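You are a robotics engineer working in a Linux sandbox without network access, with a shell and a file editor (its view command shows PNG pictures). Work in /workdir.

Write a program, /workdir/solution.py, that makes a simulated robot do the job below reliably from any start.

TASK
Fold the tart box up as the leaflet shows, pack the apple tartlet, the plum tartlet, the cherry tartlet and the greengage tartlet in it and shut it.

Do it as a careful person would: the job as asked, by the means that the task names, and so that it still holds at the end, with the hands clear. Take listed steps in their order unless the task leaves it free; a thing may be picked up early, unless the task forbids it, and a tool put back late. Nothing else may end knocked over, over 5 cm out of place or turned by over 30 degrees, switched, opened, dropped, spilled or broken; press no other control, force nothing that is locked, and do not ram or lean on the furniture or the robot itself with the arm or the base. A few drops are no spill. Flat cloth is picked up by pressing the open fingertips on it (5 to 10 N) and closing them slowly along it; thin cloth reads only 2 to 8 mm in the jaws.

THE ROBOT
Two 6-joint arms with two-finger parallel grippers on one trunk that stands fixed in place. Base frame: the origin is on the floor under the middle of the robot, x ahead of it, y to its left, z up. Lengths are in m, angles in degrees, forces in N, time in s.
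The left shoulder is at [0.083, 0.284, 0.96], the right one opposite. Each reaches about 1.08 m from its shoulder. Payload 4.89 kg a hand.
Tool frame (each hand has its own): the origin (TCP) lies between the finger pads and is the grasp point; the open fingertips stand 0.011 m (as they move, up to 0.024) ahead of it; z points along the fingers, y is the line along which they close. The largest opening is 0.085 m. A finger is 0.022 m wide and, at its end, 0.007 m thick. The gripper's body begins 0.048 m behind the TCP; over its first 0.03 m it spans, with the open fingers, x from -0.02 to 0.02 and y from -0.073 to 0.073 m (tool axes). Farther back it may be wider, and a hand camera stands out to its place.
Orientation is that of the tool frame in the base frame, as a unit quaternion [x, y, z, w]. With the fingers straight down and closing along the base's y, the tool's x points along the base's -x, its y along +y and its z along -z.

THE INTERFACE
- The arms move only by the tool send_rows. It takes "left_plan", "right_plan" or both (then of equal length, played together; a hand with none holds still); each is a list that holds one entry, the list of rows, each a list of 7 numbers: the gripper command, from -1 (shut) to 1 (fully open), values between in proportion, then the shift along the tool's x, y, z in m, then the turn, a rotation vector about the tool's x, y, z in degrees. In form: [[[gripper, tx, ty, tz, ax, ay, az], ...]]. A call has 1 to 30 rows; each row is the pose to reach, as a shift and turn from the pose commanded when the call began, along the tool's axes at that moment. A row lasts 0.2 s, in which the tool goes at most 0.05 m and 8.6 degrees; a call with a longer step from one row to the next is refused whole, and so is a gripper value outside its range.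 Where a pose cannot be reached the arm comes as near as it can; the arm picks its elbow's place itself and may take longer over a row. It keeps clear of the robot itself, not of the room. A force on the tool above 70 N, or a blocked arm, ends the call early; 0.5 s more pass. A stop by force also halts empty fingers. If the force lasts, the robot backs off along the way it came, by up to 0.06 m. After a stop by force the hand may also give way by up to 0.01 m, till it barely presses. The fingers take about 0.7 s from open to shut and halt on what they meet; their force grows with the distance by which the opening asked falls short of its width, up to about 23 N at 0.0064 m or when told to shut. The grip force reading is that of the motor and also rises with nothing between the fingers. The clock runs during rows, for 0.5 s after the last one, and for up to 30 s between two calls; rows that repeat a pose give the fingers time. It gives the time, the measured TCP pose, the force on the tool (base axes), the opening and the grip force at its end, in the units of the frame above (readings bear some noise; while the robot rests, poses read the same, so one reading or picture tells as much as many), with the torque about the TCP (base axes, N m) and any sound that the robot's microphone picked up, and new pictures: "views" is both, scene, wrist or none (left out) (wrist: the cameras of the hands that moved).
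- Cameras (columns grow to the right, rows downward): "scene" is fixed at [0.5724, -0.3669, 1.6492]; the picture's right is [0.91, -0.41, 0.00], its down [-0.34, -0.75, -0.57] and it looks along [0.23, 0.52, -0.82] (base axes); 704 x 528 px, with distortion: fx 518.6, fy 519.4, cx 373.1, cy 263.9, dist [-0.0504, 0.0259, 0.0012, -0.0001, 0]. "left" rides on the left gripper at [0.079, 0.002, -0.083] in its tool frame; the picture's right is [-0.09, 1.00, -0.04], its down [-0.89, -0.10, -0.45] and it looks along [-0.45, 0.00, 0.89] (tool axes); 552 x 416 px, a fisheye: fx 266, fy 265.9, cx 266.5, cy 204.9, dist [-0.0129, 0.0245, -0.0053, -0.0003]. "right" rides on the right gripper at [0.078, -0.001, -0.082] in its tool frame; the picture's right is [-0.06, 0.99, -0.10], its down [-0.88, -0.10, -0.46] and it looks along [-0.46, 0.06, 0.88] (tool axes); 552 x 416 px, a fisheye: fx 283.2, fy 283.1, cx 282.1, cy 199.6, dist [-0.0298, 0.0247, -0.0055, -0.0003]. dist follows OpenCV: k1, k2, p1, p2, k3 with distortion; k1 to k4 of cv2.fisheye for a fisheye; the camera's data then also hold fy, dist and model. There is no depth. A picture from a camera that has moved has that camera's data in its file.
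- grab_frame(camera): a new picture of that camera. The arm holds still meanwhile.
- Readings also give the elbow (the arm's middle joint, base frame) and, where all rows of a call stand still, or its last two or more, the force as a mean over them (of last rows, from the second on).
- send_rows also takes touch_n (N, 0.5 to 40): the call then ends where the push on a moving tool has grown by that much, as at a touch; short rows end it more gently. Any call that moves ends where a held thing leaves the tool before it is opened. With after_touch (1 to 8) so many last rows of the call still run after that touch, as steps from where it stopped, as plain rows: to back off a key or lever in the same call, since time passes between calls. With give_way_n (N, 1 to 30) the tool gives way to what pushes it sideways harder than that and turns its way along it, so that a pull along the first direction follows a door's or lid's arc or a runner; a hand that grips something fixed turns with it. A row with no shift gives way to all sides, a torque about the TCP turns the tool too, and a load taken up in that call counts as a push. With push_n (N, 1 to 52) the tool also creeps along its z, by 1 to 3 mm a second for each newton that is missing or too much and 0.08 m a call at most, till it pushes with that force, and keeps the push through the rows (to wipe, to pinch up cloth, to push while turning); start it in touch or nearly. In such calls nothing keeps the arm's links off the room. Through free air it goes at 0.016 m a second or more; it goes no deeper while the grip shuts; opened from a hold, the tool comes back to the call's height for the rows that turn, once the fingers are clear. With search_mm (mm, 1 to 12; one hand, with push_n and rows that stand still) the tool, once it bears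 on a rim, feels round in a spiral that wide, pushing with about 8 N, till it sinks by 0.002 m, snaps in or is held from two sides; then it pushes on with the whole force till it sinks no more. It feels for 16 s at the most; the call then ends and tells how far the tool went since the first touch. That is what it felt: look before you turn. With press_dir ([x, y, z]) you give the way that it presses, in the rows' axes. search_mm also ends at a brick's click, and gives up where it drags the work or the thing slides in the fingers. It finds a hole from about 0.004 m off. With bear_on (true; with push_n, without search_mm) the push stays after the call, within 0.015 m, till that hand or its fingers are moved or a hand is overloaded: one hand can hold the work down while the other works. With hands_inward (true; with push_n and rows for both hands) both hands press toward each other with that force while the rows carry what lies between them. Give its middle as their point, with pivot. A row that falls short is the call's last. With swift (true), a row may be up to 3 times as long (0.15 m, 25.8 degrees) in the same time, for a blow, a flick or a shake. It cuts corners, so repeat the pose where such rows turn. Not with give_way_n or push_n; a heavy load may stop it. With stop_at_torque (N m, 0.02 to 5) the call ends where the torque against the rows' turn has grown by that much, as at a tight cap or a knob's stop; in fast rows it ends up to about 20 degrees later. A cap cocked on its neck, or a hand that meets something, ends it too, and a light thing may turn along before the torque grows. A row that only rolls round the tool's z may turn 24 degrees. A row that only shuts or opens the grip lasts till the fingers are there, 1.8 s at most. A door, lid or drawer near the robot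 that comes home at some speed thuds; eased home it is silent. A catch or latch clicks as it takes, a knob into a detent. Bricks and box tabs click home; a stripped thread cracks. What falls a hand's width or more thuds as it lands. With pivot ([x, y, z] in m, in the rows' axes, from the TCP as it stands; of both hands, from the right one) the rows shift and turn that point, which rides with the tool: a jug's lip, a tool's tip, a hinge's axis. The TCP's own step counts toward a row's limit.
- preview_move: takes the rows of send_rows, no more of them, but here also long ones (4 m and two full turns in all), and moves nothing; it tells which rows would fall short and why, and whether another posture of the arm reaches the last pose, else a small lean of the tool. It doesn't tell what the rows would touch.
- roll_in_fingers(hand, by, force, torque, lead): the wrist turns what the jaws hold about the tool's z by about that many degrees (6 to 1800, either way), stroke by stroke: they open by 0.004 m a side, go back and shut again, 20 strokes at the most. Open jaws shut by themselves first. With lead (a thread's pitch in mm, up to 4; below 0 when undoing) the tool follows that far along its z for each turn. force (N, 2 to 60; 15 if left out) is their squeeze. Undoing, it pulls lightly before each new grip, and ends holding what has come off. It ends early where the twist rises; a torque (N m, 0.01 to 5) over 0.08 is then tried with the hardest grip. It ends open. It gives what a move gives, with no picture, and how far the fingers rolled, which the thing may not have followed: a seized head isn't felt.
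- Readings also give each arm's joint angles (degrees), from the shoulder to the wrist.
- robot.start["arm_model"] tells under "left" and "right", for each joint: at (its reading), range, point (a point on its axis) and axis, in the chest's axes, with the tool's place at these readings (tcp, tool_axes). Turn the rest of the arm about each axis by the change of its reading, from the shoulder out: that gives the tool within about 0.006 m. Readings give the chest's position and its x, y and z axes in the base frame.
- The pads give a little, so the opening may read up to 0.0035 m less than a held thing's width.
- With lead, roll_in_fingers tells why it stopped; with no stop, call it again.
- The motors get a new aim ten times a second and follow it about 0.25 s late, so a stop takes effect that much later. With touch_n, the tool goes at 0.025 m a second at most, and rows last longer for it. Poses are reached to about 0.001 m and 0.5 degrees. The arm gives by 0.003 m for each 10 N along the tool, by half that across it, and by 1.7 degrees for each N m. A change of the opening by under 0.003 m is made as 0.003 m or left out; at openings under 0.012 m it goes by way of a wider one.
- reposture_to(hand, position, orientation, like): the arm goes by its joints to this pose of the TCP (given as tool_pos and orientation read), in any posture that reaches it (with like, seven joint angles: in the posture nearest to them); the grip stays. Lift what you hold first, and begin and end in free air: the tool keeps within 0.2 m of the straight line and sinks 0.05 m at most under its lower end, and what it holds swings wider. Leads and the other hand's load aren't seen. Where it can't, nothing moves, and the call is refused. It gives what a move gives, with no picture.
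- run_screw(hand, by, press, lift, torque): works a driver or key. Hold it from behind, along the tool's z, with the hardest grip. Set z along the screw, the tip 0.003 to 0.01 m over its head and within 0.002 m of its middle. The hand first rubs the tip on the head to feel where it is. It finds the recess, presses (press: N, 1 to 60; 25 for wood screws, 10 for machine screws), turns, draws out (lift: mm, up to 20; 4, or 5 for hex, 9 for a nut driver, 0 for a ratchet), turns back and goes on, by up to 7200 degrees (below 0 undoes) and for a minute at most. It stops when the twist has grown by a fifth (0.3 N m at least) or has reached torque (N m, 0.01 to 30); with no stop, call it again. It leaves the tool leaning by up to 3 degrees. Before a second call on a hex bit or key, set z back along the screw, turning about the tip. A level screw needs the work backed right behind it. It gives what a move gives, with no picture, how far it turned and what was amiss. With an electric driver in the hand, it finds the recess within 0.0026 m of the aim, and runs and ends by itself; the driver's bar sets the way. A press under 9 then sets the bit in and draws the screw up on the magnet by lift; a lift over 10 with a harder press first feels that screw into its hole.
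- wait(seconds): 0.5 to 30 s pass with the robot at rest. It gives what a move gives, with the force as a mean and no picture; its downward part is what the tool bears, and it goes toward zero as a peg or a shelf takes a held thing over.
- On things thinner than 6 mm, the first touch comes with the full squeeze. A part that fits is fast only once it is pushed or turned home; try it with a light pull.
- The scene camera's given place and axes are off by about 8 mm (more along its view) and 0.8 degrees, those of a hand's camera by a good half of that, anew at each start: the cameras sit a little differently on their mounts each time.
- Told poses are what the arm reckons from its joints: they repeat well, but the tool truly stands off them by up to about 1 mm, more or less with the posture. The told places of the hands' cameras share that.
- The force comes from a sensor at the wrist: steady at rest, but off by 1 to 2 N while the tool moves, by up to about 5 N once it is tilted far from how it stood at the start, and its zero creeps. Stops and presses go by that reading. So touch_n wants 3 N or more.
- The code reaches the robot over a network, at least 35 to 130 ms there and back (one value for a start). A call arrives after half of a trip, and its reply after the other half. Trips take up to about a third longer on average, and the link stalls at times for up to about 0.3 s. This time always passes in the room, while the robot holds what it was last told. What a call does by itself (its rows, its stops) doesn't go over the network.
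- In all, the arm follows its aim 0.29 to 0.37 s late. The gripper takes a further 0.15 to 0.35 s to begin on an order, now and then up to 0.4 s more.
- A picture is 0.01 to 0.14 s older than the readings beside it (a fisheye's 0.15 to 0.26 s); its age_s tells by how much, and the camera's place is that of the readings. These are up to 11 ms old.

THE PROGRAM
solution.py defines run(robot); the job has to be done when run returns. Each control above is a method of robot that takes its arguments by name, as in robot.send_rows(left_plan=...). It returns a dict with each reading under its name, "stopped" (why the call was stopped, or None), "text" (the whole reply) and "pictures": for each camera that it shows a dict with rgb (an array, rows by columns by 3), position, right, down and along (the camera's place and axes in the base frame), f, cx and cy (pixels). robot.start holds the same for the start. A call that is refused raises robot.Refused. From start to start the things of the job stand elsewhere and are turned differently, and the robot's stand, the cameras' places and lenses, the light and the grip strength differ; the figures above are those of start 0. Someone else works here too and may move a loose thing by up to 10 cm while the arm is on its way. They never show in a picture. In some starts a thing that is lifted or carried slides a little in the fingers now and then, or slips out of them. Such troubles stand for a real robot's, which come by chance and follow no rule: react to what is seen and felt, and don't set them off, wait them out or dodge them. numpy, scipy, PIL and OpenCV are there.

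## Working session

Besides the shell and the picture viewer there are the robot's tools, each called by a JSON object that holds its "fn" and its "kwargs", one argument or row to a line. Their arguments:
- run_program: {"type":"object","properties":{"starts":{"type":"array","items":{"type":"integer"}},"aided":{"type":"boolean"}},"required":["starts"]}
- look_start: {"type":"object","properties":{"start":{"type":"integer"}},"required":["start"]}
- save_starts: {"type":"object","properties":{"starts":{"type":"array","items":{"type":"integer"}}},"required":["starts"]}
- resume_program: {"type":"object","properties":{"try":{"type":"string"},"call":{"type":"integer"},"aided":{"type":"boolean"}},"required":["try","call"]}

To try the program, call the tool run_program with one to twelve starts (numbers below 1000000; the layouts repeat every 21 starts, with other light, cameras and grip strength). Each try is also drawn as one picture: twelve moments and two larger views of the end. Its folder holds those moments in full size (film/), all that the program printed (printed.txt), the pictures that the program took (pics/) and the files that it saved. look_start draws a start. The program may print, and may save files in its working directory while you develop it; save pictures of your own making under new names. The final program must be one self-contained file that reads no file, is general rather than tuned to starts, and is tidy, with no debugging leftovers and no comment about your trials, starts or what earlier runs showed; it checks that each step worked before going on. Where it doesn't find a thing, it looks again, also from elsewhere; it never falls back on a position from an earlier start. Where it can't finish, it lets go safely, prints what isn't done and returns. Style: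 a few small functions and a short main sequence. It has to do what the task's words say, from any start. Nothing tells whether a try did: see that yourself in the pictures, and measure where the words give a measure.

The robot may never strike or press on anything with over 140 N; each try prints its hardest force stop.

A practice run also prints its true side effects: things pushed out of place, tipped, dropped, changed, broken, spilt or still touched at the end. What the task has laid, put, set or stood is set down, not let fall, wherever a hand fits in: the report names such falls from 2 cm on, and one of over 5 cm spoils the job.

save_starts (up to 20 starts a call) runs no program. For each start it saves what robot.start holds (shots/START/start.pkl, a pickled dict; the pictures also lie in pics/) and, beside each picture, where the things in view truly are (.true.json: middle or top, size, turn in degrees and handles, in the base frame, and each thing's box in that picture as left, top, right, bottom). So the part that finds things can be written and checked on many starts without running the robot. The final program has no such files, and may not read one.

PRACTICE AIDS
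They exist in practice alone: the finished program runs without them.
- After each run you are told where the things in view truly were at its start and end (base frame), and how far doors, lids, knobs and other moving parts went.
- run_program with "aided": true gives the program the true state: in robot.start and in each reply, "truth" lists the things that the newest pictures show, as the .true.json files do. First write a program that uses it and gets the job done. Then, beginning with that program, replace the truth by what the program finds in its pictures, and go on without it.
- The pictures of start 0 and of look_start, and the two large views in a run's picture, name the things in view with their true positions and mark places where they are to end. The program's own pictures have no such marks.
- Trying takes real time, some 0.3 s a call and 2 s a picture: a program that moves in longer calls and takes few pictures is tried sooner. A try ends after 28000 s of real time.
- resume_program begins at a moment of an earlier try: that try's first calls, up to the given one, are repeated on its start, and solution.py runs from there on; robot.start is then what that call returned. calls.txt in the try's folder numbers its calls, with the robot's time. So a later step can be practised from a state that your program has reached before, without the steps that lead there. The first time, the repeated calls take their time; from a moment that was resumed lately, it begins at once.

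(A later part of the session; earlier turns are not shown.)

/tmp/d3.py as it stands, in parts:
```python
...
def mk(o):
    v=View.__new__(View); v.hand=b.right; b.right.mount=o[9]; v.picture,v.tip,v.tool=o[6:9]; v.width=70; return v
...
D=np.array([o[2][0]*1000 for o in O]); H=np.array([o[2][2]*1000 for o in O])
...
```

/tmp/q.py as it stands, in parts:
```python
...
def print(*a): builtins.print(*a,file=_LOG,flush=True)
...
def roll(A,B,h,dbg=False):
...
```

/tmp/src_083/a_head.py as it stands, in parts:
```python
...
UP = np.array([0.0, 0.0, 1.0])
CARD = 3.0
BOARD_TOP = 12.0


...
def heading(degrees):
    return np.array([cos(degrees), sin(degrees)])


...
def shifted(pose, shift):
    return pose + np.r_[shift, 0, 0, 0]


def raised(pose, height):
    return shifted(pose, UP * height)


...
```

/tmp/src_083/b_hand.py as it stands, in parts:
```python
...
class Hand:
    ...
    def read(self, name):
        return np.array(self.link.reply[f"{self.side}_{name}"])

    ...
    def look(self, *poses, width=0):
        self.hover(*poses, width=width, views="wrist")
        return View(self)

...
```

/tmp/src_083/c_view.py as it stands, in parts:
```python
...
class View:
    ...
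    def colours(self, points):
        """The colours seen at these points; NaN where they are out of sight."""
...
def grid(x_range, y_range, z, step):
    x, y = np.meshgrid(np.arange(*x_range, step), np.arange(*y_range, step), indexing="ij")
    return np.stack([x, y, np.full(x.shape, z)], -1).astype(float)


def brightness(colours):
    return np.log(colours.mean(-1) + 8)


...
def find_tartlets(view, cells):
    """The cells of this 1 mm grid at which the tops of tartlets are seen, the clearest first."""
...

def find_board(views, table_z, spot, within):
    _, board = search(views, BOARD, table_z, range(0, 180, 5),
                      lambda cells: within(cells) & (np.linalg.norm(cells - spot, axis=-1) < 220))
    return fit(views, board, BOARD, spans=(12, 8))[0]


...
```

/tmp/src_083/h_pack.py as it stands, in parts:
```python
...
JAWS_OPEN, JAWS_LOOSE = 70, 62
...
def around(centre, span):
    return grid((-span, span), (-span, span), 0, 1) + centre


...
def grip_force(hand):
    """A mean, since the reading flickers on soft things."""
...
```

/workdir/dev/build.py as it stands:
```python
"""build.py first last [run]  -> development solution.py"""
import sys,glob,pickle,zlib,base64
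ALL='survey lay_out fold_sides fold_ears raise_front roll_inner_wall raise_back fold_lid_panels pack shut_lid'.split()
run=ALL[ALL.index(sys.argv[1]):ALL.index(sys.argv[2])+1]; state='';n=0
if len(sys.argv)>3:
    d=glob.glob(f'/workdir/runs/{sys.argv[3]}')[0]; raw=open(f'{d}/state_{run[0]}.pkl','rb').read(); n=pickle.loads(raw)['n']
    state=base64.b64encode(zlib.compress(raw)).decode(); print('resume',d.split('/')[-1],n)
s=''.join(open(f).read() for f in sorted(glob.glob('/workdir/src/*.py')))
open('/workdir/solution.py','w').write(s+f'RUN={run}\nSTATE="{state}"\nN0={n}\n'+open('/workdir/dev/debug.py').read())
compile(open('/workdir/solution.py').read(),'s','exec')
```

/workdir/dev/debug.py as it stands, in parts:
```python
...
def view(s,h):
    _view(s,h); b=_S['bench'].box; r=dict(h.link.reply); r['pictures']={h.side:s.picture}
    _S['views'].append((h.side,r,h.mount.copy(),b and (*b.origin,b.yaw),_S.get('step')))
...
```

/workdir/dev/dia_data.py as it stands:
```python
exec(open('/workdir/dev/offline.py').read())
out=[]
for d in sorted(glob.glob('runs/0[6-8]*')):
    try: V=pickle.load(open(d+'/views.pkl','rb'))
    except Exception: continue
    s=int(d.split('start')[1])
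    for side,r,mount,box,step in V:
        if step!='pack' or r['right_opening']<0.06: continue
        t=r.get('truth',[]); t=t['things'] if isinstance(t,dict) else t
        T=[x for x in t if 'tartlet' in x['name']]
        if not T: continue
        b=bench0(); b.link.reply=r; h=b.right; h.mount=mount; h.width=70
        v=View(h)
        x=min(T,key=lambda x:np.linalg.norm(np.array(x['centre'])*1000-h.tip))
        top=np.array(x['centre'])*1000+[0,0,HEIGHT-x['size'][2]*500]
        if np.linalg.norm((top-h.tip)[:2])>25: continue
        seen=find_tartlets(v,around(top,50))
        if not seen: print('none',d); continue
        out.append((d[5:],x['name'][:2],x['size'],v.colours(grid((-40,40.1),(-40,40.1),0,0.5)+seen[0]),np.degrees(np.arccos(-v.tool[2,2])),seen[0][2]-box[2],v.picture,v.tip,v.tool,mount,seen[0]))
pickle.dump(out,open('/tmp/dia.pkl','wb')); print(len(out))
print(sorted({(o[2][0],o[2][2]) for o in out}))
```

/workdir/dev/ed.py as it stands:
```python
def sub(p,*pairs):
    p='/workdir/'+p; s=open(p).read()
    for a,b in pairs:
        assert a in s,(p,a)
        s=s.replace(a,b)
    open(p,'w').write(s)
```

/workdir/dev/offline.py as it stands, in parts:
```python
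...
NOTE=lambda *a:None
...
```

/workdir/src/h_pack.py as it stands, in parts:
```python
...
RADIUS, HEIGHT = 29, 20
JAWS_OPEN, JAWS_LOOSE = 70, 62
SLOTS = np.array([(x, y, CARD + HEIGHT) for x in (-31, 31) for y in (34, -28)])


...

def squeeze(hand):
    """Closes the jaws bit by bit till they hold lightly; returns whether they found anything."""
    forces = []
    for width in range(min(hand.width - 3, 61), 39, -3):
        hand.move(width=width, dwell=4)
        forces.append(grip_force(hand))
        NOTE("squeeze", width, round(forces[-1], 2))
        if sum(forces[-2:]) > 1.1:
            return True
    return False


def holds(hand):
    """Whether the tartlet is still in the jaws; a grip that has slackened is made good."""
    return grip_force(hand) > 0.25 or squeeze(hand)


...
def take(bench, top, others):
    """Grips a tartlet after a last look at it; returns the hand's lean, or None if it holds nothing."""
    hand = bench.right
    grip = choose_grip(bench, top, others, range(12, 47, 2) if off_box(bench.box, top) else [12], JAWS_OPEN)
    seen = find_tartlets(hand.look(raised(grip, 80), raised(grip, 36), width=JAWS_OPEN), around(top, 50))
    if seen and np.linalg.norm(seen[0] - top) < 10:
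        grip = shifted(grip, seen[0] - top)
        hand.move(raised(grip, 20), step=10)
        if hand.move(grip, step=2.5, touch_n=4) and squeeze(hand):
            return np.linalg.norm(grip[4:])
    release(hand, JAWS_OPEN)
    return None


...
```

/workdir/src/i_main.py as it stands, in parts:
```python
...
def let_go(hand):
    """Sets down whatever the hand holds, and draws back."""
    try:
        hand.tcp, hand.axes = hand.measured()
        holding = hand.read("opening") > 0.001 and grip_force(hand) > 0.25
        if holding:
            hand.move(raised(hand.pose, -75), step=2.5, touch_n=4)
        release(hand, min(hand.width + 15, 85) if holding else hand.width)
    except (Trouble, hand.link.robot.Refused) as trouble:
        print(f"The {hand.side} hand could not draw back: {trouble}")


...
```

```bash
cd /workdir && sed -n '1,/^D=/p' /tmp/d2.py > /tmp/d3.py && cat >> /tmp/d3.py <<'E'
radii=np.arange(17,34,0.25)
ring=np.c_[heading(np.arange(0,360,3)).T,np.zeros(120)]
C=[mk(o).colours(o[10]+radii[:,None,None]*ring) for o in O]
d=lambda g,s=4:np.nan_to_num(gaussian_filter1d(g,s,axis=0,order=1,mode='nearest'))
pos=lambda x:np.maximum(x,0)
def rep(n,f):
    E=[]
    for c in C:
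        r=f(c); r[(radii<19)|(radii>29)]=-9; E.append(2*radii[r.argmax()])
    e=D-E; m=np.median(e); print(n,'offset',m,round(e.mean(),2),'sd',round(e.std(),2),'range',(e-m).min(),(e-m).max(),'n>1.5',np.nonzero(abs(e-m)>1.5)[0],np.polyfit(E,D,1).round(2))
for s in (3,4):
    rep('prod',lambda c:pos(d(brightness(c),s).mean(1))*pos(d(c@[1,0,-1],s).mean(1)))
    for sh in (10,12,14):
        rep(f'edge{sh}',lambda c:pos(d(brightness(c),s).mean(1))*np.roll(np.linalg.norm(d(np.log(c+20),s),axis=-1).mean(1),-sh)**.5)
    for k in (0.01,0.02,0.03):
        rep(f'dark{k}',lambda c:d(brightness(c),s).mean(1)-k*np.nanmean(brightness(c),1))
    for k in (0.5,1):
        rep(f'prev{k}',lambda c:d(brightness(c),s).mean(1)-k*pos(np.roll(d(brightness(c),s).mean(1),12)))
E
python /tmp/d3.py
```

```text
prod offset 7.0 7.38 sd 1.54 range -1.0 11.0 n>1.5 [  0  24  33  38  40  86  87  88  89 142] [ 0.75 18.88]
edge10 offset 7.0 6.98 sd 1.22 range -5.0 6.5 n>1.5 [  0   7   9  24  33  38  40  41  86  89  94 121 130] [ 0.84 14.19]
edge12 offset 7.0 6.96 sd 1.06 range -5.5 7.0 n>1.5 [19 24 33 38 40] [ 0.88 12.4 ]
edge14 offset 7.0 7.22 sd 1.07 range -5.5 7.0 n>1.5 [24 33 38 40] [ 0.89 12.32]
dark0.01 offset 7.0 7.09 sd 1.07 range -6.0 3.0 n>1.5 [24 33 38 40 89] [ 0.91 11.22]
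dark0.02 offset 7.0 7.22 sd 1.04 range -5.5 3.0 n>1.5 [ 0 24 25 33 38 40 89] [ 0.92 10.9 ]
dark0.03 offset 7.5 7.32 sd 1.04 range -6.0 2.5 n>1.5 [24 33 38 40] [ 0.92 10.84]
prev0.5 offset 7.0 6.95 sd 1.04 range -6.0 2.5 n>1.5 [24 33 38 40] [ 0.92 10.68]
prev1 offset 7.0 6.96 sd 1.04 range -6.0 2.5 n>1.5 [24 33 38 40] [ 0.92 10.74]
prod offset 7.0 7.44 sd 1.59 range -1.0 11.0 n>1.5 [  0  24  33  38  40  86  87 141 142] [ 0.73 19.86]
edge10 offset 7.0 7.1 sd 1.32 range -5.0 7.0 n>1.5 [  0   7   9  24  33  38  39  40  41  48  50  86  89  94 121 127 130 149] [ 0.8  16.26]
edge12 offset 7.0 6.92 sd 1.04 range -5.0 7.0 n>1.5 [19 24 33 38 40] [ 0.9  11.73]
edge14 offset 7.0 7.12 sd 1.07 range -5.5 7.5 n>1.5 [24 33 38 40] [ 0.9  11.92]
dark0.01 offset 7.0 7.07 sd 1.05 range -6.0 2.5 n>1.5 [24 33 38 40] [ 0.9  11.44]
dark0.02 offset 7.5 7.27 sd 1.04 range -6.0 2.5 n>1.5 [24 33 38 40] [ 0.93 10.64]
dark0.03 offset 7.5 7.42 sd 1.04 range -6.0 2.5 n>1.5 [24 33 38 40] [ 0.92 11.02]
prev0.5 offset 7.0 6.9 sd 1.04 range -6.0 2.5 n>1.5 [24 33 38 40] [ 0.92 10.54]
prev1 offset 7.0 6.91 sd 1.04 range -6.0 2.5 n>1.5 [24 33 38 40] [ 0.92 10.53]
```

```bash
cd /workdir && sed -n '1,/^pos=/p' /tmp/d3.py > /tmp/d4.py && cat >> /tmp/d4.py <<'E'
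np.set_printoptions(linewidth=220,precision=0,suppress=True)
print(radii[:56:2]*2)
for i in (33,38,40,24,0,89,5,60):
    print(i,D[i]); print(np.round(1000*d(brightness(C[i]),3).mean(1)[:56:2]).astype(int))
E
python /tmp/d4.py
```

```text
[34. 35. 36. 37. 38. 39. 40. 41. 42. 43. 44. 45. 46. 47. 48. 49. 50. 51. 52. 53. 54. 55. 56. 57. 58. 59. 60. 61.]
33 50.0
[ -3  -1   5  13  18  15   3 -12 -26 -30 -22  -3  21  41  52  52  43  32  22  17  13  11   8   7   6   5   4   4]
38 53.0
[ -8 -11  -9  -3   5   8   5  -2 -12 -22 -30 -34 -29 -16   2  19  32  40  43  40  32  23  16  12  10   9   8   6]
40 53.0
[  9  14  20  26  30  31  28  19   5 -11 -26 -35 -33 -21  -1  22  40  50  48  37  23  11   2  -3  -6  -5  -3   0]
24 57.0
[  0  -1  -3  -7 -11 -15 -17 -16 -12  -4  11  33  56  68  66  54  42  31  22  12   4   0   0   2   5   7   8   8]
0 56.0
[ -3  -5  -6  -7  -8  -8  -9  -9  -7   0  14  34  53  65  65  54  37  19   3  -9 -17 -20 -17 -10  -4  -2  -3  -6]
89 55.0
[ -4  -6  -9 -12 -17 -22 -25 -22  -9  12  36  53  61  59  51  39  24  10   0  -8 -14 -17 -17 -14  -9  -3   1   3]
5 51.0
[-10 -15 -20 -23 -25 -21  -7  18  48  68  69  51  27   6  -5  -7  -4   1   4   5   5   6   6   6   6   6   5   4]
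60 51.0
[ -9 -15 -20 -24 -28 -30 -25  -7  27  65  88  84  60  30   7  -5  -8  -6  -2   0   3   4   5   5   6   6   6   6]
```

```bash
cd /workdir && sed -n '1,/^pos=/p' /tmp/d3.py > /tmp/d4.py && cat >> /tmp/d4.py <<'E'
T=[]
for i in (33,38,40,24,5,60):
    im=cv2.resize(np.nan_to_num(C[i])[...,::-1].astype(np.uint8),None,fx=4,fy=4)
    y=int((D[i]/2-17)*16); im[y,::6]=(255,0,0); cv2.putText(im,f"{i} D{D[i]}",(2,260),0,.6,(0,0,255)); T.append(im)
cv2.imwrite('/tmp/t.png',np.vstack([np.hstack(T[:3]),np.hstack(T[3:])]))
E
python /tmp/d4.py
```

```text
(no output)
```

View /tmp/t.png

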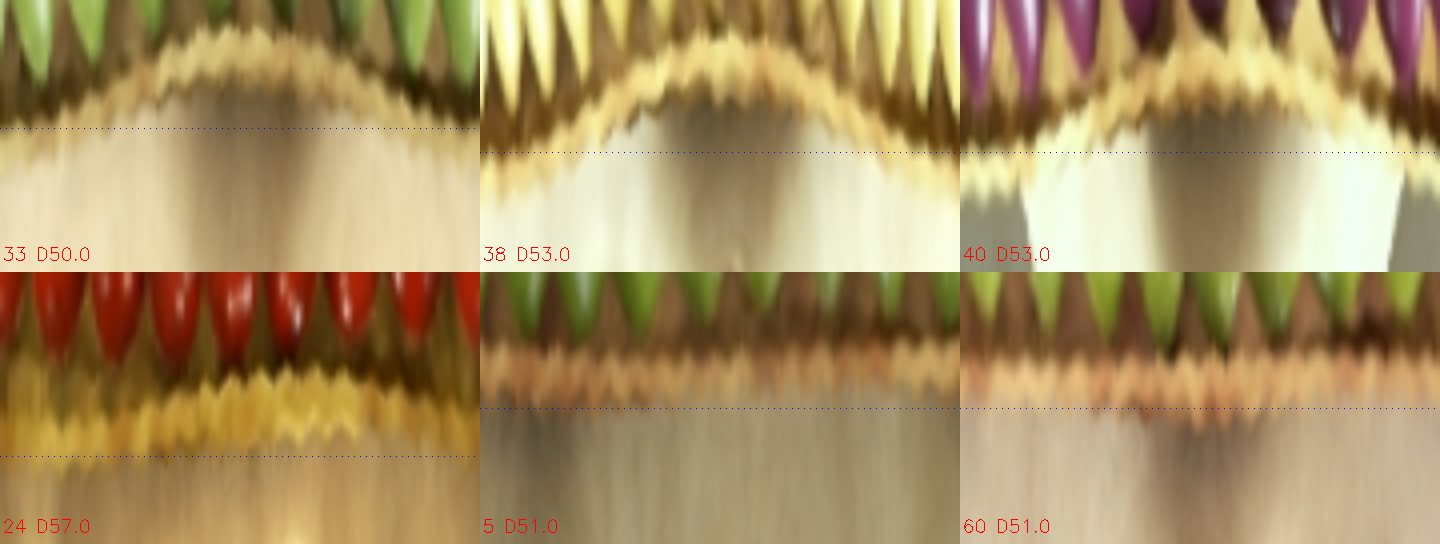

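```bash
cd /workdir && sed -i 's/mount,seen\[0\]))/mount,seen[0],top))/' dev/dia_data.py && python dev/dia_data.py >/dev/null && sed -n '1,/^D=/p' /tmp/d2.py > /tmp/d5.py && cat >> /tmp/d5.py <<'E'
radii=np.arange(17,33,0.25)
ring=np.c_[heading(np.arange(0,360,5)).T,np.zeros(72)]
off=grid((-5,6),(-5,6),0,1).reshape(-1,3)
d=lambda g,s=4,o=1:np.nan_to_num(gaussian_filter1d(g,s,axis=1,order=o,mode='nearest'))
sat=lambda r,k:r/np.hypot(r,k)
F={'rise':lambda c:d(brightness(c),3).mean(2),
 'rise.03':lambda c:sat(d(brightness(c),3),.03).mean(2),
 'rise4.02':lambda c:sat(d(brightness(c),4),.02).mean(2),
 'ridge':lambda c:-d(brightness(c),5,2).mean(2),
 'ridgesat':lambda c:-sat(d(brightness(c),5,2),.004).mean(2),
 'ridgeR':lambda c:-sat(d(np.log(c[...,0]+8),5,2),.004).mean(2),
 }
R={n:[] for n in F}
for o in O:
    c=mk(o).colours(o[10]+off[:,None,None]+radii[:,None,None]*ring)
    for n,f in F.items():
        r=f(c); r[:,(radii<19)|(radii>29)]=-9; i,j=np.unravel_index(r.argmax(),r.shape); R[n].append((2*radii[j],*(o[10]+off[i]-o[11])[:2]))
e0=np.array([(o[10]-o[11])[:2] for o in O]); print('before',e0.mean(0),e0.std(0),np.sort(np.hypot(*e0.T))[-6:].round(1))
for n,r in R.items():
    r=np.array(r); e=D-r[:,0]; m=np.median(e); print(n,'offset',m,round(e.mean(),2),'sd',round(e.std(),2),'range',(e-m).min(),(e-m).max(),np.polyfit(r[:,0],D,1).round(2),'centre',r[:,1:].mean(0).round(2),r[:,1:].std(0).round(2),np.sort(np.hypot(*r[:,1:].T))[-6:].round(1))
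E
time python /tmp/d5.py
```

```text
before [ 0.11333333 -0.34666667] [0.98344067 0.69269201] [2.2 2.2 2.2 3.  3.  3.2]
rise offset 7.0 6.9 sd 0.57 range -1.5 1.5 [1.02 5.77] centre [ 0.22 -0.09] [0.75 0.65] [2.  2.  2.2 2.2 2.2 2.2]
rise.03 offset 6.5 6.8 sd 0.55 range -1.0 1.5 [1.03 5.43] centre [ 0.21 -0.14] [0.75 0.67] [2.  2.2 2.2 2.2 2.2 2.2]
rise4.02 offset 6.5 6.78 sd 0.56 range -1.0 1.5 [1.01 6.15] centre [ 0.23 -0.19] [0.79 0.7 ] [2.2 2.2 2.2 2.2 2.2 2.2]
ridge offset 4.0 4.07 sd 0.56 range -1.5 1.0 [1.01 3.7 ] centre [ 0.2  -0.17] [0.74 0.65] [2.  2.  2.2 2.2 2.2 2.2]
ridgesat offset 4.0 4.03 sd 0.58 range -1.5 1.0 [1.   3.91] centre [ 0.24 -0.21] [0.77 0.64] [2.2 2.2 2.2 2.2 2.2 2.2]
ridgeR offset 4.0 4.04 sd 0.56 range -1.0 1.0 [1.   4.27] centre [ 0.19 -0.16] [0.77 0.61] [2.2 2.2 2.2 2.2 2.2 2.2]
real	0m59.424s
user	0m57.703s
sys	0m1.681s
```

```bash
cd /workdir && python - <<'E'
exec(open('/workdir/dev/ed.py').read())
sub('src/c_view.py',('''def find_board(views, table_z, spot, within):''','''def fit_rim(view, top):
    """A tartlet's exact top and its diameter, from the step between its filling and its light rim."""
    centres, radii = grid((-5, 6), (-5, 6), 0, 1).reshape(-1, 3) + top, np.arange(18, 30, 0.25)
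    circles = radii[:, None, None] * np.c_[heading(np.arange(0, 360, 5)).T, np.zeros(72)]
    rise = gaussian_filter1d(brightness(view.colours(centres[:, None, None] + circles)), 3, axis=1, order=1)
    centre, radius = np.unravel_index(np.nansum(rise, 2).argmax(), rise.shape[:2])
    return centres[centre], 2 * (radii[radius] + CRUST)


def find_board(views, table_z, spot, within):'''))
sub('src/a_head.py',('CARD = 3.0\n','CARD = 3.0\nCRUST = 3.5\n'))
sub('src/h_pack.py',('''JAWS_OPEN, JAWS_LOOSE = 70, 62
''','''JAWS_OPEN, JAWS_LOOSE = 70, 62
DEEPEST_SQUEEZE = 7
'''),('''def squeeze(hand):
    """Closes the jaws bit by bit till they hold lightly; returns whether they found anything."""
    forces = []
    for width in range(min(hand.width - 3, 61), 39, -3):
''','''def feels_something(hand):
    return any(grip_force(hand) > 0.25 for _ in range(2))


def squeeze(hand, narrowest):
    """Closes the jaws bit by bit till they hold lightly; returns whether they found anything."""
    forces = []
    for width in np.arange(narrowest, min(hand.width - 2, JAWS_LOOSE), 3)[::-1]:
'''),('''            return True
    return False


def holds(hand):''','''            return True
    return feels_something(hand)


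def holds(hand):'''),('return grip_force(hand) > 0.25 or squeeze(hand)','return feels_something(hand) or squeeze(hand, hand.width - 3)'),
('''        grip = shifted(grip, seen[0] - top)
''','''        middle, diameter = fit_rim(view, seen[0])
        NOTE("rim", middle - seen[0], diameter)
        grip = shifted(grip, middle - top)
'''),('''    seen = find_tartlets(hand.look(raised(grip, 80), raised(grip, 36), width=JAWS_OPEN), around(top, 50))
''','''    view = hand.look(raised(grip, 80), raised(grip, 36), width=JAWS_OPEN)
    seen = find_tartlets(view, around(top, 50))
'''),('and squeeze(hand):','and squeeze(hand, diameter - DEEPEST_SQUEEZE):'))
sub('src/i_main.py',('grip_force(hand) > 0.25','feels_something(hand)'))
E
sed -n '1,/^D=/p' /tmp/d2.py > /tmp/d6.py && cat >> /tmp/d6.py <<'E'
import time; t=time.time()
r=[fit_rim(mk(o),o[10]) for o in O]; e=np.array([x[1] for x in r])-D; print(e.mean(),e.std(),e.min(),e.max(),(time.time()-t)/150)
E
python /tmp/d6.py; cat src/e_bench.py src/f_tray.py src/g_lid.py
```

```text
0.1 0.565685424949238 -1.5 1.5 0.185416735013326
# ---------------------------------------------------------------- finding and placing the blank

class Bench:
    """The two hands, and what is known of the things on the table."""

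    def __init__(self, robot):
        self.link = Link(robot)
        self.left, self.right = Hand(self.link, "left"), Hand(self.link, "right")
        self.box = self.board = self.room = None

    def locate(self, hand, outline, target, distance):
        """Finds the box anew by a part of its outline, from farther off if need be."""
        for farther in (0, 60, 120):
            view = hand.look(hand.viewpoint(target, distance + farther))
            box, share = fit([view], self.box, outline)
            if share < 0.7:
                _, guess = search([view], outline, self.box.origin[2], self.box.yaw + np.arange(-90, 91, 3),
                                  lambda cells: ~beside(self.box, cells, 200))
                box, share = max((box, share), fit([view], guess, outline), key=lambda found: found[1])
            if share > 0.45:
                self.box = box
                return view
        raise Trouble("the box cannot be made out")


def survey(bench):
    """Finds the blank, the table's height, the board and the free room."""
    left, right = bench.left, bench.right
    for height in (1050, 1150):
        views = [hand.look(np.array([x, y, height, 180, lean, 0.0]))
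                 for hand, x, y in ((left, 700, 330), (right, 760, -240)) for lean in (8, -20)]
        _, blank = max((search(views, BLANK, z, range(0, 360, 4), lambda cells: cells[..., 1] > -400)
                        for z in range(700, 781, 20)), key=lambda found: found[0])
        blank, share = fit(views[1:2], blank, BLANK, spans=(20, 10))
        tops = find_tartlets(views[-1], grid((550, 1200), (-600, 200), blank.origin[2] + 30, 1))
        if share > 0.3 and tops:
            break
    else:
        raise Trouble("the blank or the tartlets are not to be seen")
    right.move(right.aside)
    left.hover(blank.pose(0, 20, 40, 180 - blank.yaw))
    if left.move(raised(left.pose, -75), touch_n=4) or not left.press(-UP, 5):
        raise Trouble("the table is not where it seemed to be")
    blank.origin[2] = left.tip[2] - CARD
    bench.box, _ = fit(views, blank, BLANK, calibrate=True)
    bench.board = find_board(views[2:], blank.origin[2], np.median(tops[:3], 0),
                             lambda cells: beside(bench.box, cells, 15))
    bench.room = Room(views, find_table_edge(views[::2], bench.box, bench.board), bench.box, bench.board)


def push(bench, hand, middle, inward, width, origins, turns):
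    """Pushes the blank by an edge, with both fingers, through these places."""
    fingers = middle + inward * np.add.outer([0, -35], [1j * (width / 2 + 7), -1j * (width / 2 + 7)]).ravel()
    overhang = -bench.room.depth(origins[:, None] + turns[:, None] * fingers).max(1)
    levels = bench.box.origin[2] - np.clip(overhang / 2 - 6, 0, 10)  # the card sags beyond the table's edge
    toward_robot = (turns[len(turns) // 2] * inward).real < 0
    lean = 15 * toward_robot

    def behind(index, gap, height):
        way = turns[index] * inward
        spot = origins[index] + turns[index] * middle - way * (11 * cos(lean) + gap)
        return np.array([spot.real, spot.imag, levels[index] + 11 * sin(lean) + height,
                         np.angle(way if toward_robot else -way, deg=True), lean * way.real, lean * way.imag])

    if hand is bench.right:
        bench.left.move(bench.left.aside)
    hand.hover(behind(0, 13, 100), behind(0, 13, 25), width=width)
    if hand.move(behind(0, 13, 0.5), touch_n=7):
        if hand.move(*(behind(index, 0, 0.5) for index in range(len(turns))), touch_n=15):
            hand.move(behind(-1, 5, 3))
    hand.move(raised(hand.pose, 80))
    if hand is bench.right:
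        hand.move(hand.aside)
    bench.box = Frame(origins[-1].real, origins[-1].imag, bench.box.origin[2], np.angle(turns[-1], deg=True))


def hold_blank(bench, view):
    """Calibrates the cameras on the blank and pins it; returns whether it was still in its place."""
    left, right, box = bench.left, bench.right, bench.box
    views = [view, left.look(left.viewpoint(box.pose(0, 200, 0, 90), 260)),
             right.look(right.viewpoint(box.pose(0, -100, 0, 270, 0, -12), 260)),
             right.look(right.viewpoint(box.pose(0, -45, 0, 180, 0, -30), 230))]
    box, _ = fit(views, box, BLANK, calibrate=True)
    right.hover(box.pose(0, -45, 50, 180, 0, -30))
    right.pin(box.pose(0, -45, CARD, 180, 0, -30))
    bench.box = box
    bench.locate(left, BLANK[:, BLANK[0, :, 1] > 0], box.pose(0, 150, 0, 90), 260)
    return np.linalg.norm(bench.box.origin - box.origin) < 12


def lay_out(bench):
    """Pushes the blank to where both hands can work on it, and holds it down there."""
    for pushes in range(16):
        view = bench.locate(bench.left, BLANK, bench.box.pose(0, 70, 0, 180 - bench.box.yaw), 380)
        if folding_margins(bench, place_of(bench.box)).min() < -1.5 * pushes:
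            push(bench, *plan_push(bench, np.random.default_rng(pushes)))
        elif hold_blank(bench, view):
            return
        else:
            bench.right.hover(raised(bench.right.pose, 100), bench.right.aside)
    raise Trouble("the blank could not be brought within reach of both hands")


# ---------------------------------------------------------------- folding the tray
# A hinge is a frame on a crease, with x pointing along the flat panel.

def prying(hinge, radius, camera, lean, angle):
    """The pose in which the sides of the fingers hold a panel's edge at this angle.

    One finger lifts the edge a little by friction; the other stays low, takes it over and leans in under it."""
    roll = np.interp(angle, [0, 4], [0, 6])
    twist = np.interp(angle, [4, 6], [-4, 4])
    lean = np.interp(angle, [6, 18], [0, lean])
    x, z = radius * heading(angle) + 11 * heading(-lean)
    return hinge.pose(x, 11 * sin(twist), z - 15.5 * sin(roll), camera + twist, lean, roll)


def pry_up(hand, hinge, length, lean, angle):
    """Raises a flat panel by its edge; returns the hinge as felt."""
    outward, camera = hinge.axes[:, 0], 180 if abs(hinge.yaw) < 45 else 0
    start = prying(hinge, length + 7, camera, lean, 0)
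    for force in (13, 16, 19, 22):
        hand.hover(raised(start, 70), raised(start, 5), width=24)
        hand.move(raised(start, -2.5), dwell=2)
        NOTE("down", hand, hinge)
        if hand.force[2] < 1.5:  # the fingers are beyond the table's edge
            hand.move(raised(start, -0.5))
        hand.move(shifted(hand.pose, -10 * outward), step=4, dwell=2)
        if hand.press(-outward, force):
            NOTE("edge", hand, hinge)
            felt = hinge.at((hand.tip - start[:3]) @ outward + 7, 0)
            radius = length + (hand.pose[:3] - hand.tip) @ outward
            hand.move(*(prying(felt, radius, camera, lean, a) for a in range(0, 21, 2)), dwell=3)
            NOTE("lifted", hand, hinge)
            if hand.force @ outward > 4:
                hand.move(*(prying(felt, radius, camera, lean, a) for a in range(25, angle + 1, 5)), dwell=3)
                NOTE("raised", hand, hinge, hand.side)
                hand.move(shifted(hand.pose, 30 * outward + 10 * UP))
                return felt
        hand.move(shifted(hand.pose, 30 * outward + 10 * UP))
    raise Trouble("a panel slips off the fingers")


def fold_over(hand, hinge, length, camera, angle):
    """Folds a raised panel well past the upright and holds it there, since it springs back."""
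    def behind(a):
        if a <= 90:
            x = length * cos(a) + 1.5 * sin(a) - np.interp(a, [40, 70], [4, 0])
            z = max(length * sin(a) - np.interp(a, [60, 90], [14, 8]), 2)
        else:
            x, z = (length - 8) * heading(a) + 1.5 * heading(a - 90)
        return hinge.pose(x + 7, 0, z + CARD / 2, camera, 10)

    start = shifted(behind(15), 12 * hinge.axes[:, 0])
    hand.hover(raised(start, 40), start, width=0)
    hand.move(*map(behind, np.linspace(15, angle, angle // 8)), step=8, dwell=2)
    hand.wait(5)
    NOTE("over", hand, hinge, hand.side)
    folded = np.linalg.norm(hand.force) > 1
    hand.move(*map(behind, np.linspace(angle, angle * 0.55, 5)), raised(behind(angle * 0.55), 50))
    if not folded:
        raise Trouble("a panel was not folded over")


def fold_panel(hand, hinge, length, camera, angle, aside=0):
    """Pries a panel up in line with the hand that holds the card, and folds it over clear of that hand."""
    hinge = pry_up(hand, hinge, length, 18, 55)
    fold_over(hand, hinge.at(0, aside), length, camera, angle)


def fold_sides(bench):
    for side in (1, -1):
        fold_panel(bench.left, bench.box.at(side * 79, -25, 90 - side * 90), 51, side * 90, 159, side * 60)


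def fold_ear(hand, box, side, end, lean):
    """Folds an ear in, and then nudges its side upright again."""
    def behind(a):
        gap = 11 * abs(sin(a)) + 9 * abs(cos(a)) + CARD / 2
        return box.pose(side * (81 - 42 * sin(a) + gap * cos(a)), end * (80.7 + 42 * cos(a) + gap * sin(a)), 14,
                        end * 90, 0, end * lean)

    hand.hover(raised(behind(-45), 70), behind(-45), width=0)
    hand.move(*map(behind, np.linspace(-30, 148, 16)), dwell=2)
    hand.wait(5)
    hand.move(*map(behind, np.linspace(148, 65, 5)))
    hand.move(*(box.pose(side * x, end * y, z, end * 90, 0, end * lean)
                for x, y, z in ((104, 105, 30), (104, 70, 30), (87, 70, 30), (87, 70, 30), (96, 70, 30), (96, 70, 84))),
              step=12)


def ear_is_folded(view, box, side, end):
    """Whether the ear's cut edge shows as a dark line across the light card."""
    light = brightness(view.colours(box.world(grid((52, 76), (66, 98), 47, 0.5) * [side, end, 1])))
    dips = np.nan_to_num(gaussian_filter1d(light, 6, axis=1) - gaussian_filter1d(light, 1, axis=1)).max(1)
    NOTE("ear dip", side, dips.mean())
    return dips.mean() > 0.06


def fold_ear_pair(hand, box, end, lean):
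    sides = (1, -1)
    for _ in range(3):
        for side in sides:
            fold_ear(hand, box, side, end, lean)
        view = hand.look(hand.viewpoint(box.pose(0, end * 84, 47, end * 90, 0, end * lean), 170))
        sides = [side for side in sides if not ear_is_folded(view, box, side, end)]
        if not sides:
            return
    raise Trouble("an ear does not stay folded")


def hold_base(bench):
    """The left hand finds the box by its lid and holds it down between the sides."""
    bench.locate(bench.left, LID, bench.box.pose(0, 230, 0, 90), 260)
    bench.left.hover(bench.box.pose(0, 42, 90, 90, 0, 22))
    bench.left.pin(bench.box.pose(0, 42, CARD, 90, 0, 22))


def fold_ears(bench):
    """Folds the back ears with the left hand, changes the hold, and folds the front ears with the right."""
    left, right = bench.left, bench.right
    bench.locate(left, LID, bench.box.pose(0, 230, 0, 90), 240)
    fold_ear_pair(left, bench.box, 1, 5)
    left.move(bench.box.pose(0, 150, 130, 90, 0, 22))
    right.hover(raised(right.pose, 100), bench.box.pose(0, -150, 110, 180, 0, -20))
    hold_base(bench)
    fold_ear_pair(right, bench.box, -1, 12)


def edge_at(box, y, z, lean, x=0, width=0):
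    """The pose that puts the leading edge of the fingertips, leaning along y, at this place."""
    half = width / 2 + 7
    return box.pose(x, y + np.sign(lean) * half * cos(lean), z - half * abs(sin(lean)), 180, 0, lean)


def tip_inner_wall(hand, box):
    """One finger lifts the inner wall and tips it in over the ears; the other stands the front wall up."""
    def under(a, width):
        y, z = [-84, 0] + max(94 - a / 4, 82) * heading(180 - a)
        return edge_at(box, y, z, np.interp(a, [8, 50, 86], [-30, -20, -42]), 45, width)

    hand.hover(edge_at(box, -198, 90, -20, 45), edge_at(box, -198, 13, -28, 45), width=0)
    hand.move(*(under(a, 0) for a in range(8, 51, 6)), step=10)
    hand.move(under(50, 40), width=40, dwell=4)
    hand.move(*(under(a, 40) for a in range(56, 93, 6)),
              *(edge_at(box, y, z, -42, 45, 40) for y, z in ((-62, 76), (-51, 68), (-50, 63))), step=8, dwell=2)
    NOTE("tipped", hand, box, "right")


def raise_front(bench):
    """The right hand starts the inner wall's crease and raises the front; the left takes the inner wall over."""
    left, right = bench.left, bench.right
    bench.locate(right, FRONT, bench.box.pose(0, -165, 0, 180, 0, -10), 200)
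    pry_up(right, bench.box.at(0, -142, -90), 48.5, 0, 80)
    for _ in range(3):
        box = bench.box
        tip_inner_wall(right, box)
        left.hover(raised(left.pose, 80), edge_at(box, -20, 95, 42))
        left.move(edge_at(box, -48, 90, 42))
        left.move(edge_at(box, -48, 56, 42), step=6)
        right.move(shifted(right.pose, box.axes @ [0, -30, 30]), edge_at(box, -125, 85, -42))
        NOTE("kept", left, box, "left")
        if left.force[2] > 0.8:
            return
        left.move(edge_at(box, -20, 60, 42), box.pose(0, 150, 130, 90, 0, 22))
        hold_base(bench)
    raise Trouble("the inner wall springs back")


def seat_inner_wall(bench, path):
    """The right hand backs the front wall; the left rolls the inner wall down and holds its tabs over the slots."""
    left, right, box = bench.left, bench.right, bench.box
    right.hover(edge_at(box, -125, 75, -42), width=0)
    right.hover(edge_at(box, -115, 42, -42))
    right.move(edge_at(box, -85.5, 42, -42), step=8)
    for y, z in path:
        if not left.move(edge_at(box, y, z, 42), step=4, dwell=1, touch_n=40):
            raise Trouble("the inner wall is caught on an ear")
        NOTE("roll", left, box)
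    left.press(box.axes @ [0, -0.3, -0.95], 35)
    NOTE("seated", left, box, "left")
    right.move(edge_at(box, -105, 45, -42), step=5)
    right.hover(edge_at(box, -105, 80, -30, -48), box.pose(-48, -84, 80, 180, 0, -4))
    bench.box = box.at(0, box.local(left.tip)[1] + 70)


def press_tabs_home(hand, box):
    hand.move(box.pose(-48, -79, 58, 180, 0, -4), dwell=2)
    for force in (20, 40, 56):
        hand.press(-UP, force)
        NOTE("latch", hand, box)
        if box.local(hand.tip)[2] < 45:
            raise Trouble("the front wall has given way")
    hand.wait(3)
    hand.move(box.pose(-48, -81, 80, 180, 0, -4), step=12)


def roll_inner_wall(bench):
    left, path = bench.left, [(-53, 40), (-59, 28), (-68, 19), (-76, 14), (-84, 10)]
    for part in (path, path[-2:], path[-2:]):
        seat_inner_wall(bench, part)
        NOTE("pinned", left, bench.box, "left")
        press_tabs_home(bench.right, bench.box)
        if bench.link.clicks >= 2:
            left.move(edge_at(bench.box, -72, 15, 42), step=8)
            left.hover(edge_at(bench.box, -30, 30, 42), edge_at(bench.box, -20, 110, 42))
            return
    raise Trouble("the tabs do not click home")
# ---------------------------------------------------------------- the back wall and the lid

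BACK_CREASE = np.array([84, CARD / 2])


def rocked(y, z, angle):
    """Where a point of the tray gets to when the tray rocks up on its back crease."""
    return BACK_CREASE + turn(-UP * angle)[:2, :2] @ ([y, z] - BACK_CREASE)


def against(box, point, facing, lean):
    """The pose in which the shut fingers touch, at this y and z, a face that is turned this way."""
    return box.pose(0, *(point + 7 * abs(cos(facing + lean)) * heading(facing)), 180, 0, lean)


def find_tray(bench):
    return bench.locate(bench.right, TRAY, bench.box.pose(0, -10, 50, 270, 0, -10), 210)


def shift_tray(bench, choose_place):
    """Carries the tray by its near side wall to the chosen place."""
    hand = bench.right

    def grip(box, height):
        return box.pose(-79, 12, 32 + height, 270, 0, -25)

    for _ in range(4):
        find_tray(bench)
        box, goal = bench.box, choose_place(bench)
        if np.linalg.norm(goal.origin - box.origin) < 6 and abs(goal.yaw - box.yaw) < 1.5:
            return
        hand.hover(grip(box, 60), grip(box, 32), width=30)
        if hand.move(grip(box, 0), touch_n=6):
            hand.move(width=0, dwell=4)
            NOTE("pinch", hand, box)
            if hand.read("opening") > 0.001:
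                hand.move(grip(box, 6), grip(goal, 6), grip(goal, 0), step=12, dwell=2)
                bench.box = goal
        hand.move(width=30, dwell=3)
        hand.move(raised(hand.pose, 60))
    raise Trouble("the tray could not be moved")


def raise_back(bench):
    """The left hand holds the back wall flat while the right rolls the tray up square to it."""
    left, right = bench.left, bench.right
    left.move(bench.box.pose(0, 260, 120, 180, 0, 45), width=0)
    shift_tray(bench, packing_place)
    box = bench.box
    right.hover(edge_at(box, -100, 90, -42), edge_at(box, -97, 38, -42))
    left.hover(box.pose(0, 160, 70, 180, 0, 45), box.pose(0, 126, 25, 180, 0, 45))
    left.pin(box.pose(0, 120, CARD, 180, 0, 45))
    right.move(edge_at(box, -85, 38, -42), step=4, dwell=2)
    right.press(box.axes[:, 1], 5)
    NOTE("front", right, box)
    y = box.local(right.pose[:3])[1] + 7 * cos(42)
    arc = [against(box, rocked(y, 38, a), 180 - a, -42 + a / 4) for a in range(0, 91, 3)]
    right.move(*arc, dwell=2)
    NOTE("back up", right, box, True)
    folded = right.press(-UP, 5)
    right.move(*arc[:12:-1], edge_at(box, *rocked(y - 12, 38, 30), -35), edge_at(box, *rocked(y - 50, 38, 30), -35))
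    NOTE("released", left, box, True)
    left.move(raised(left.pose, 16), step=4)
    left.hover(box.pose(0, 120, 50, 180, 0, 15), box.pose(0, 120, 200, 180, 0, 15), step=12)
    if not folded:
        raise Trouble("the back wall was not folded")


def fold_lid_panels(bench):
    """The right hand rocks the lid down onto the table and holds it; the left folds its wings and flap."""
    left, right, box = bench.left, bench.right, bench.box
    arc = [box.pose(0, *(BACK_CREASE + 94 * heading(a) + [0, 5]), 180, 0, -25) for a in range(55, 4, -5)]
    left.move(box.pose(-50, 360, 240, 90))
    right.hover(box.pose(0, -90, 190, 180, 0, -25), box.pose(0, 90, 190, 180, 0, -25), arc[0], width=0)
    right.move(*arc)
    right.pin(box.pose(0, 178, CARD, 180, 0, -25))
    NOTE("lid down", right, box, True)
    bench.locate(left, LID, box.pose(0, 280, 0, 90), 260)
    for side in (1, -1):
        fold_panel(left, bench.box.at(side * 74.6, 215, 90 - side * 90), 43, side * 90, 158, side * 40)
    left.move(bench.box.pose(0, 350, 90, 90))
    fold_panel(left, bench.box.at(0, 293, 90), 44, 90, 122)
    NOTE("flap", left, box, True)
    left.move(bench.box.pose(0, 420, 140, 180, 0, 30))
    right.move(raised(right.pose, 16), step=4)
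    right.hover(*(raised(pose, 10) for pose in arc[::-1]))
    right.move(*(box.pose(0, *rocked(-80, 58, a), 180, 0, -4) for a in range(54, -1, -6)))
    right.press(-UP, 45)
    NOTE("repressed", right, box, True)
    right.move(raised(right.pose, 50))


def on_lid(box, back, lid):
    """The pose that touches the outside of the lid, at these angles of the back wall and of the lid."""
    angle = back + lid
    point = BACK_CREASE + 51 * heading(back) + (130 - lid / 2) * heading(angle) + CARD / 2 * heading(angle - 90)
    return against(box, point, angle - 90, np.interp(angle, [70, 147], [60, 30]))


def spanning(box, slope):
    """The pose in which one open finger backs the back wall and the other holds the lid at this slope."""
    return box.pose(0, *([86, 38] + 40 * heading(170 - slope)), 180, 0, slope + 10)


def lower_lid(bench):
    """The right hand backs the front wall while the left swings the lid over till its wings are in."""
    left, right, box = bench.left, bench.right, bench.box
    swing = [on_lid(box, back, 0) for back in range(25, 89, 8)] + [on_lid(box, 89, lid) for lid in range(2, 59, 8)]
    start = shifted(swing[0], box.axes @ [0, 50, -5])
    left.hover(raised(start, 130), start, width=0)
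    right.hover(edge_at(box, -130, 150, -42), edge_at(box, -105, 40, -42), width=0)
    right.move(edge_at(box, -87, 40, -42), step=8)
    if not left.move(*swing, touch_n=15):
        raise Trouble("the lid's wings do not go in")
    NOTE("swung", left, box, True)
    left.move(width=80, dwell=4)
    left.move(box.pose(0, 62, 73, 180, 0, 30), spanning(box, 30), spanning(box, 23), step=8)
    NOTE("spanned", left, box, True)


def tuck_flap(bench):
    """The right hand bends the flap in over the front wall, and the left presses the lid home."""
    left, right, box = bench.left, bench.right, bench.box
    right.move(edge_at(box, -115, 45, -42), edge_at(box, -115, 92, -42))
    right.move(*(edge_at(box, y, z, -42) for y, z in ((-84, 92), (-75, 86), (-66, 84), (-68, 68))), step=6)
    NOTE("bent", right, box, True)
    left.move(spanning(box, 12), touch_n=20)
    NOTE("entered", left, box, True)
    right.move(edge_at(box, -105, 70, -42), edge_at(box, -105, 40, -42), edge_at(box, -87, 40, -42), step=10)
    left.move(spanning(box, 5), spanning(box, -4), touch_n=15)
    NOTE("closed", left, box, True)
    left.wait(20)
    left.move(shifted(left.pose, box.axes @ [0, 10, 40]), step=8)
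    left.move(box.pose(0, 100, 220, 180, 0, 20), box.pose(0, 300, 220, 180, 0, 45))
    right.move(edge_at(box, -130, 50, -42), edge_at(box, -140, 150, -42))


def lid_is_shut(bench):
    """Whether the lid's far and back edges, seen aslant, lie level with the rim."""
    hand, box = bench.right, bench.box
    view = hand.look(hand.viewpoint(box.pose(30, 0, 53, 180, -20, -10), 230))
    lines = [(76, -70), (76, -10)], [(30, 84), (-30, 84)]
    shares = [edges(view, box, trace(line, 53), 7)[1].mean() for line in lines]
    NOTE("shut share", *shares)
    return min(shares) > 0.5


def shut_lid(bench):
    shift_tray(bench, resting_place)
    for _ in range(3):
        lower_lid(bench)
        tuck_flap(bench)
        if lid_is_shut(bench):
            return
    raise Trouble("the lid springs open again")
```

```bash
cd /workdir && python dev/build.py survey shut_lid
```

```text
(no output)
```

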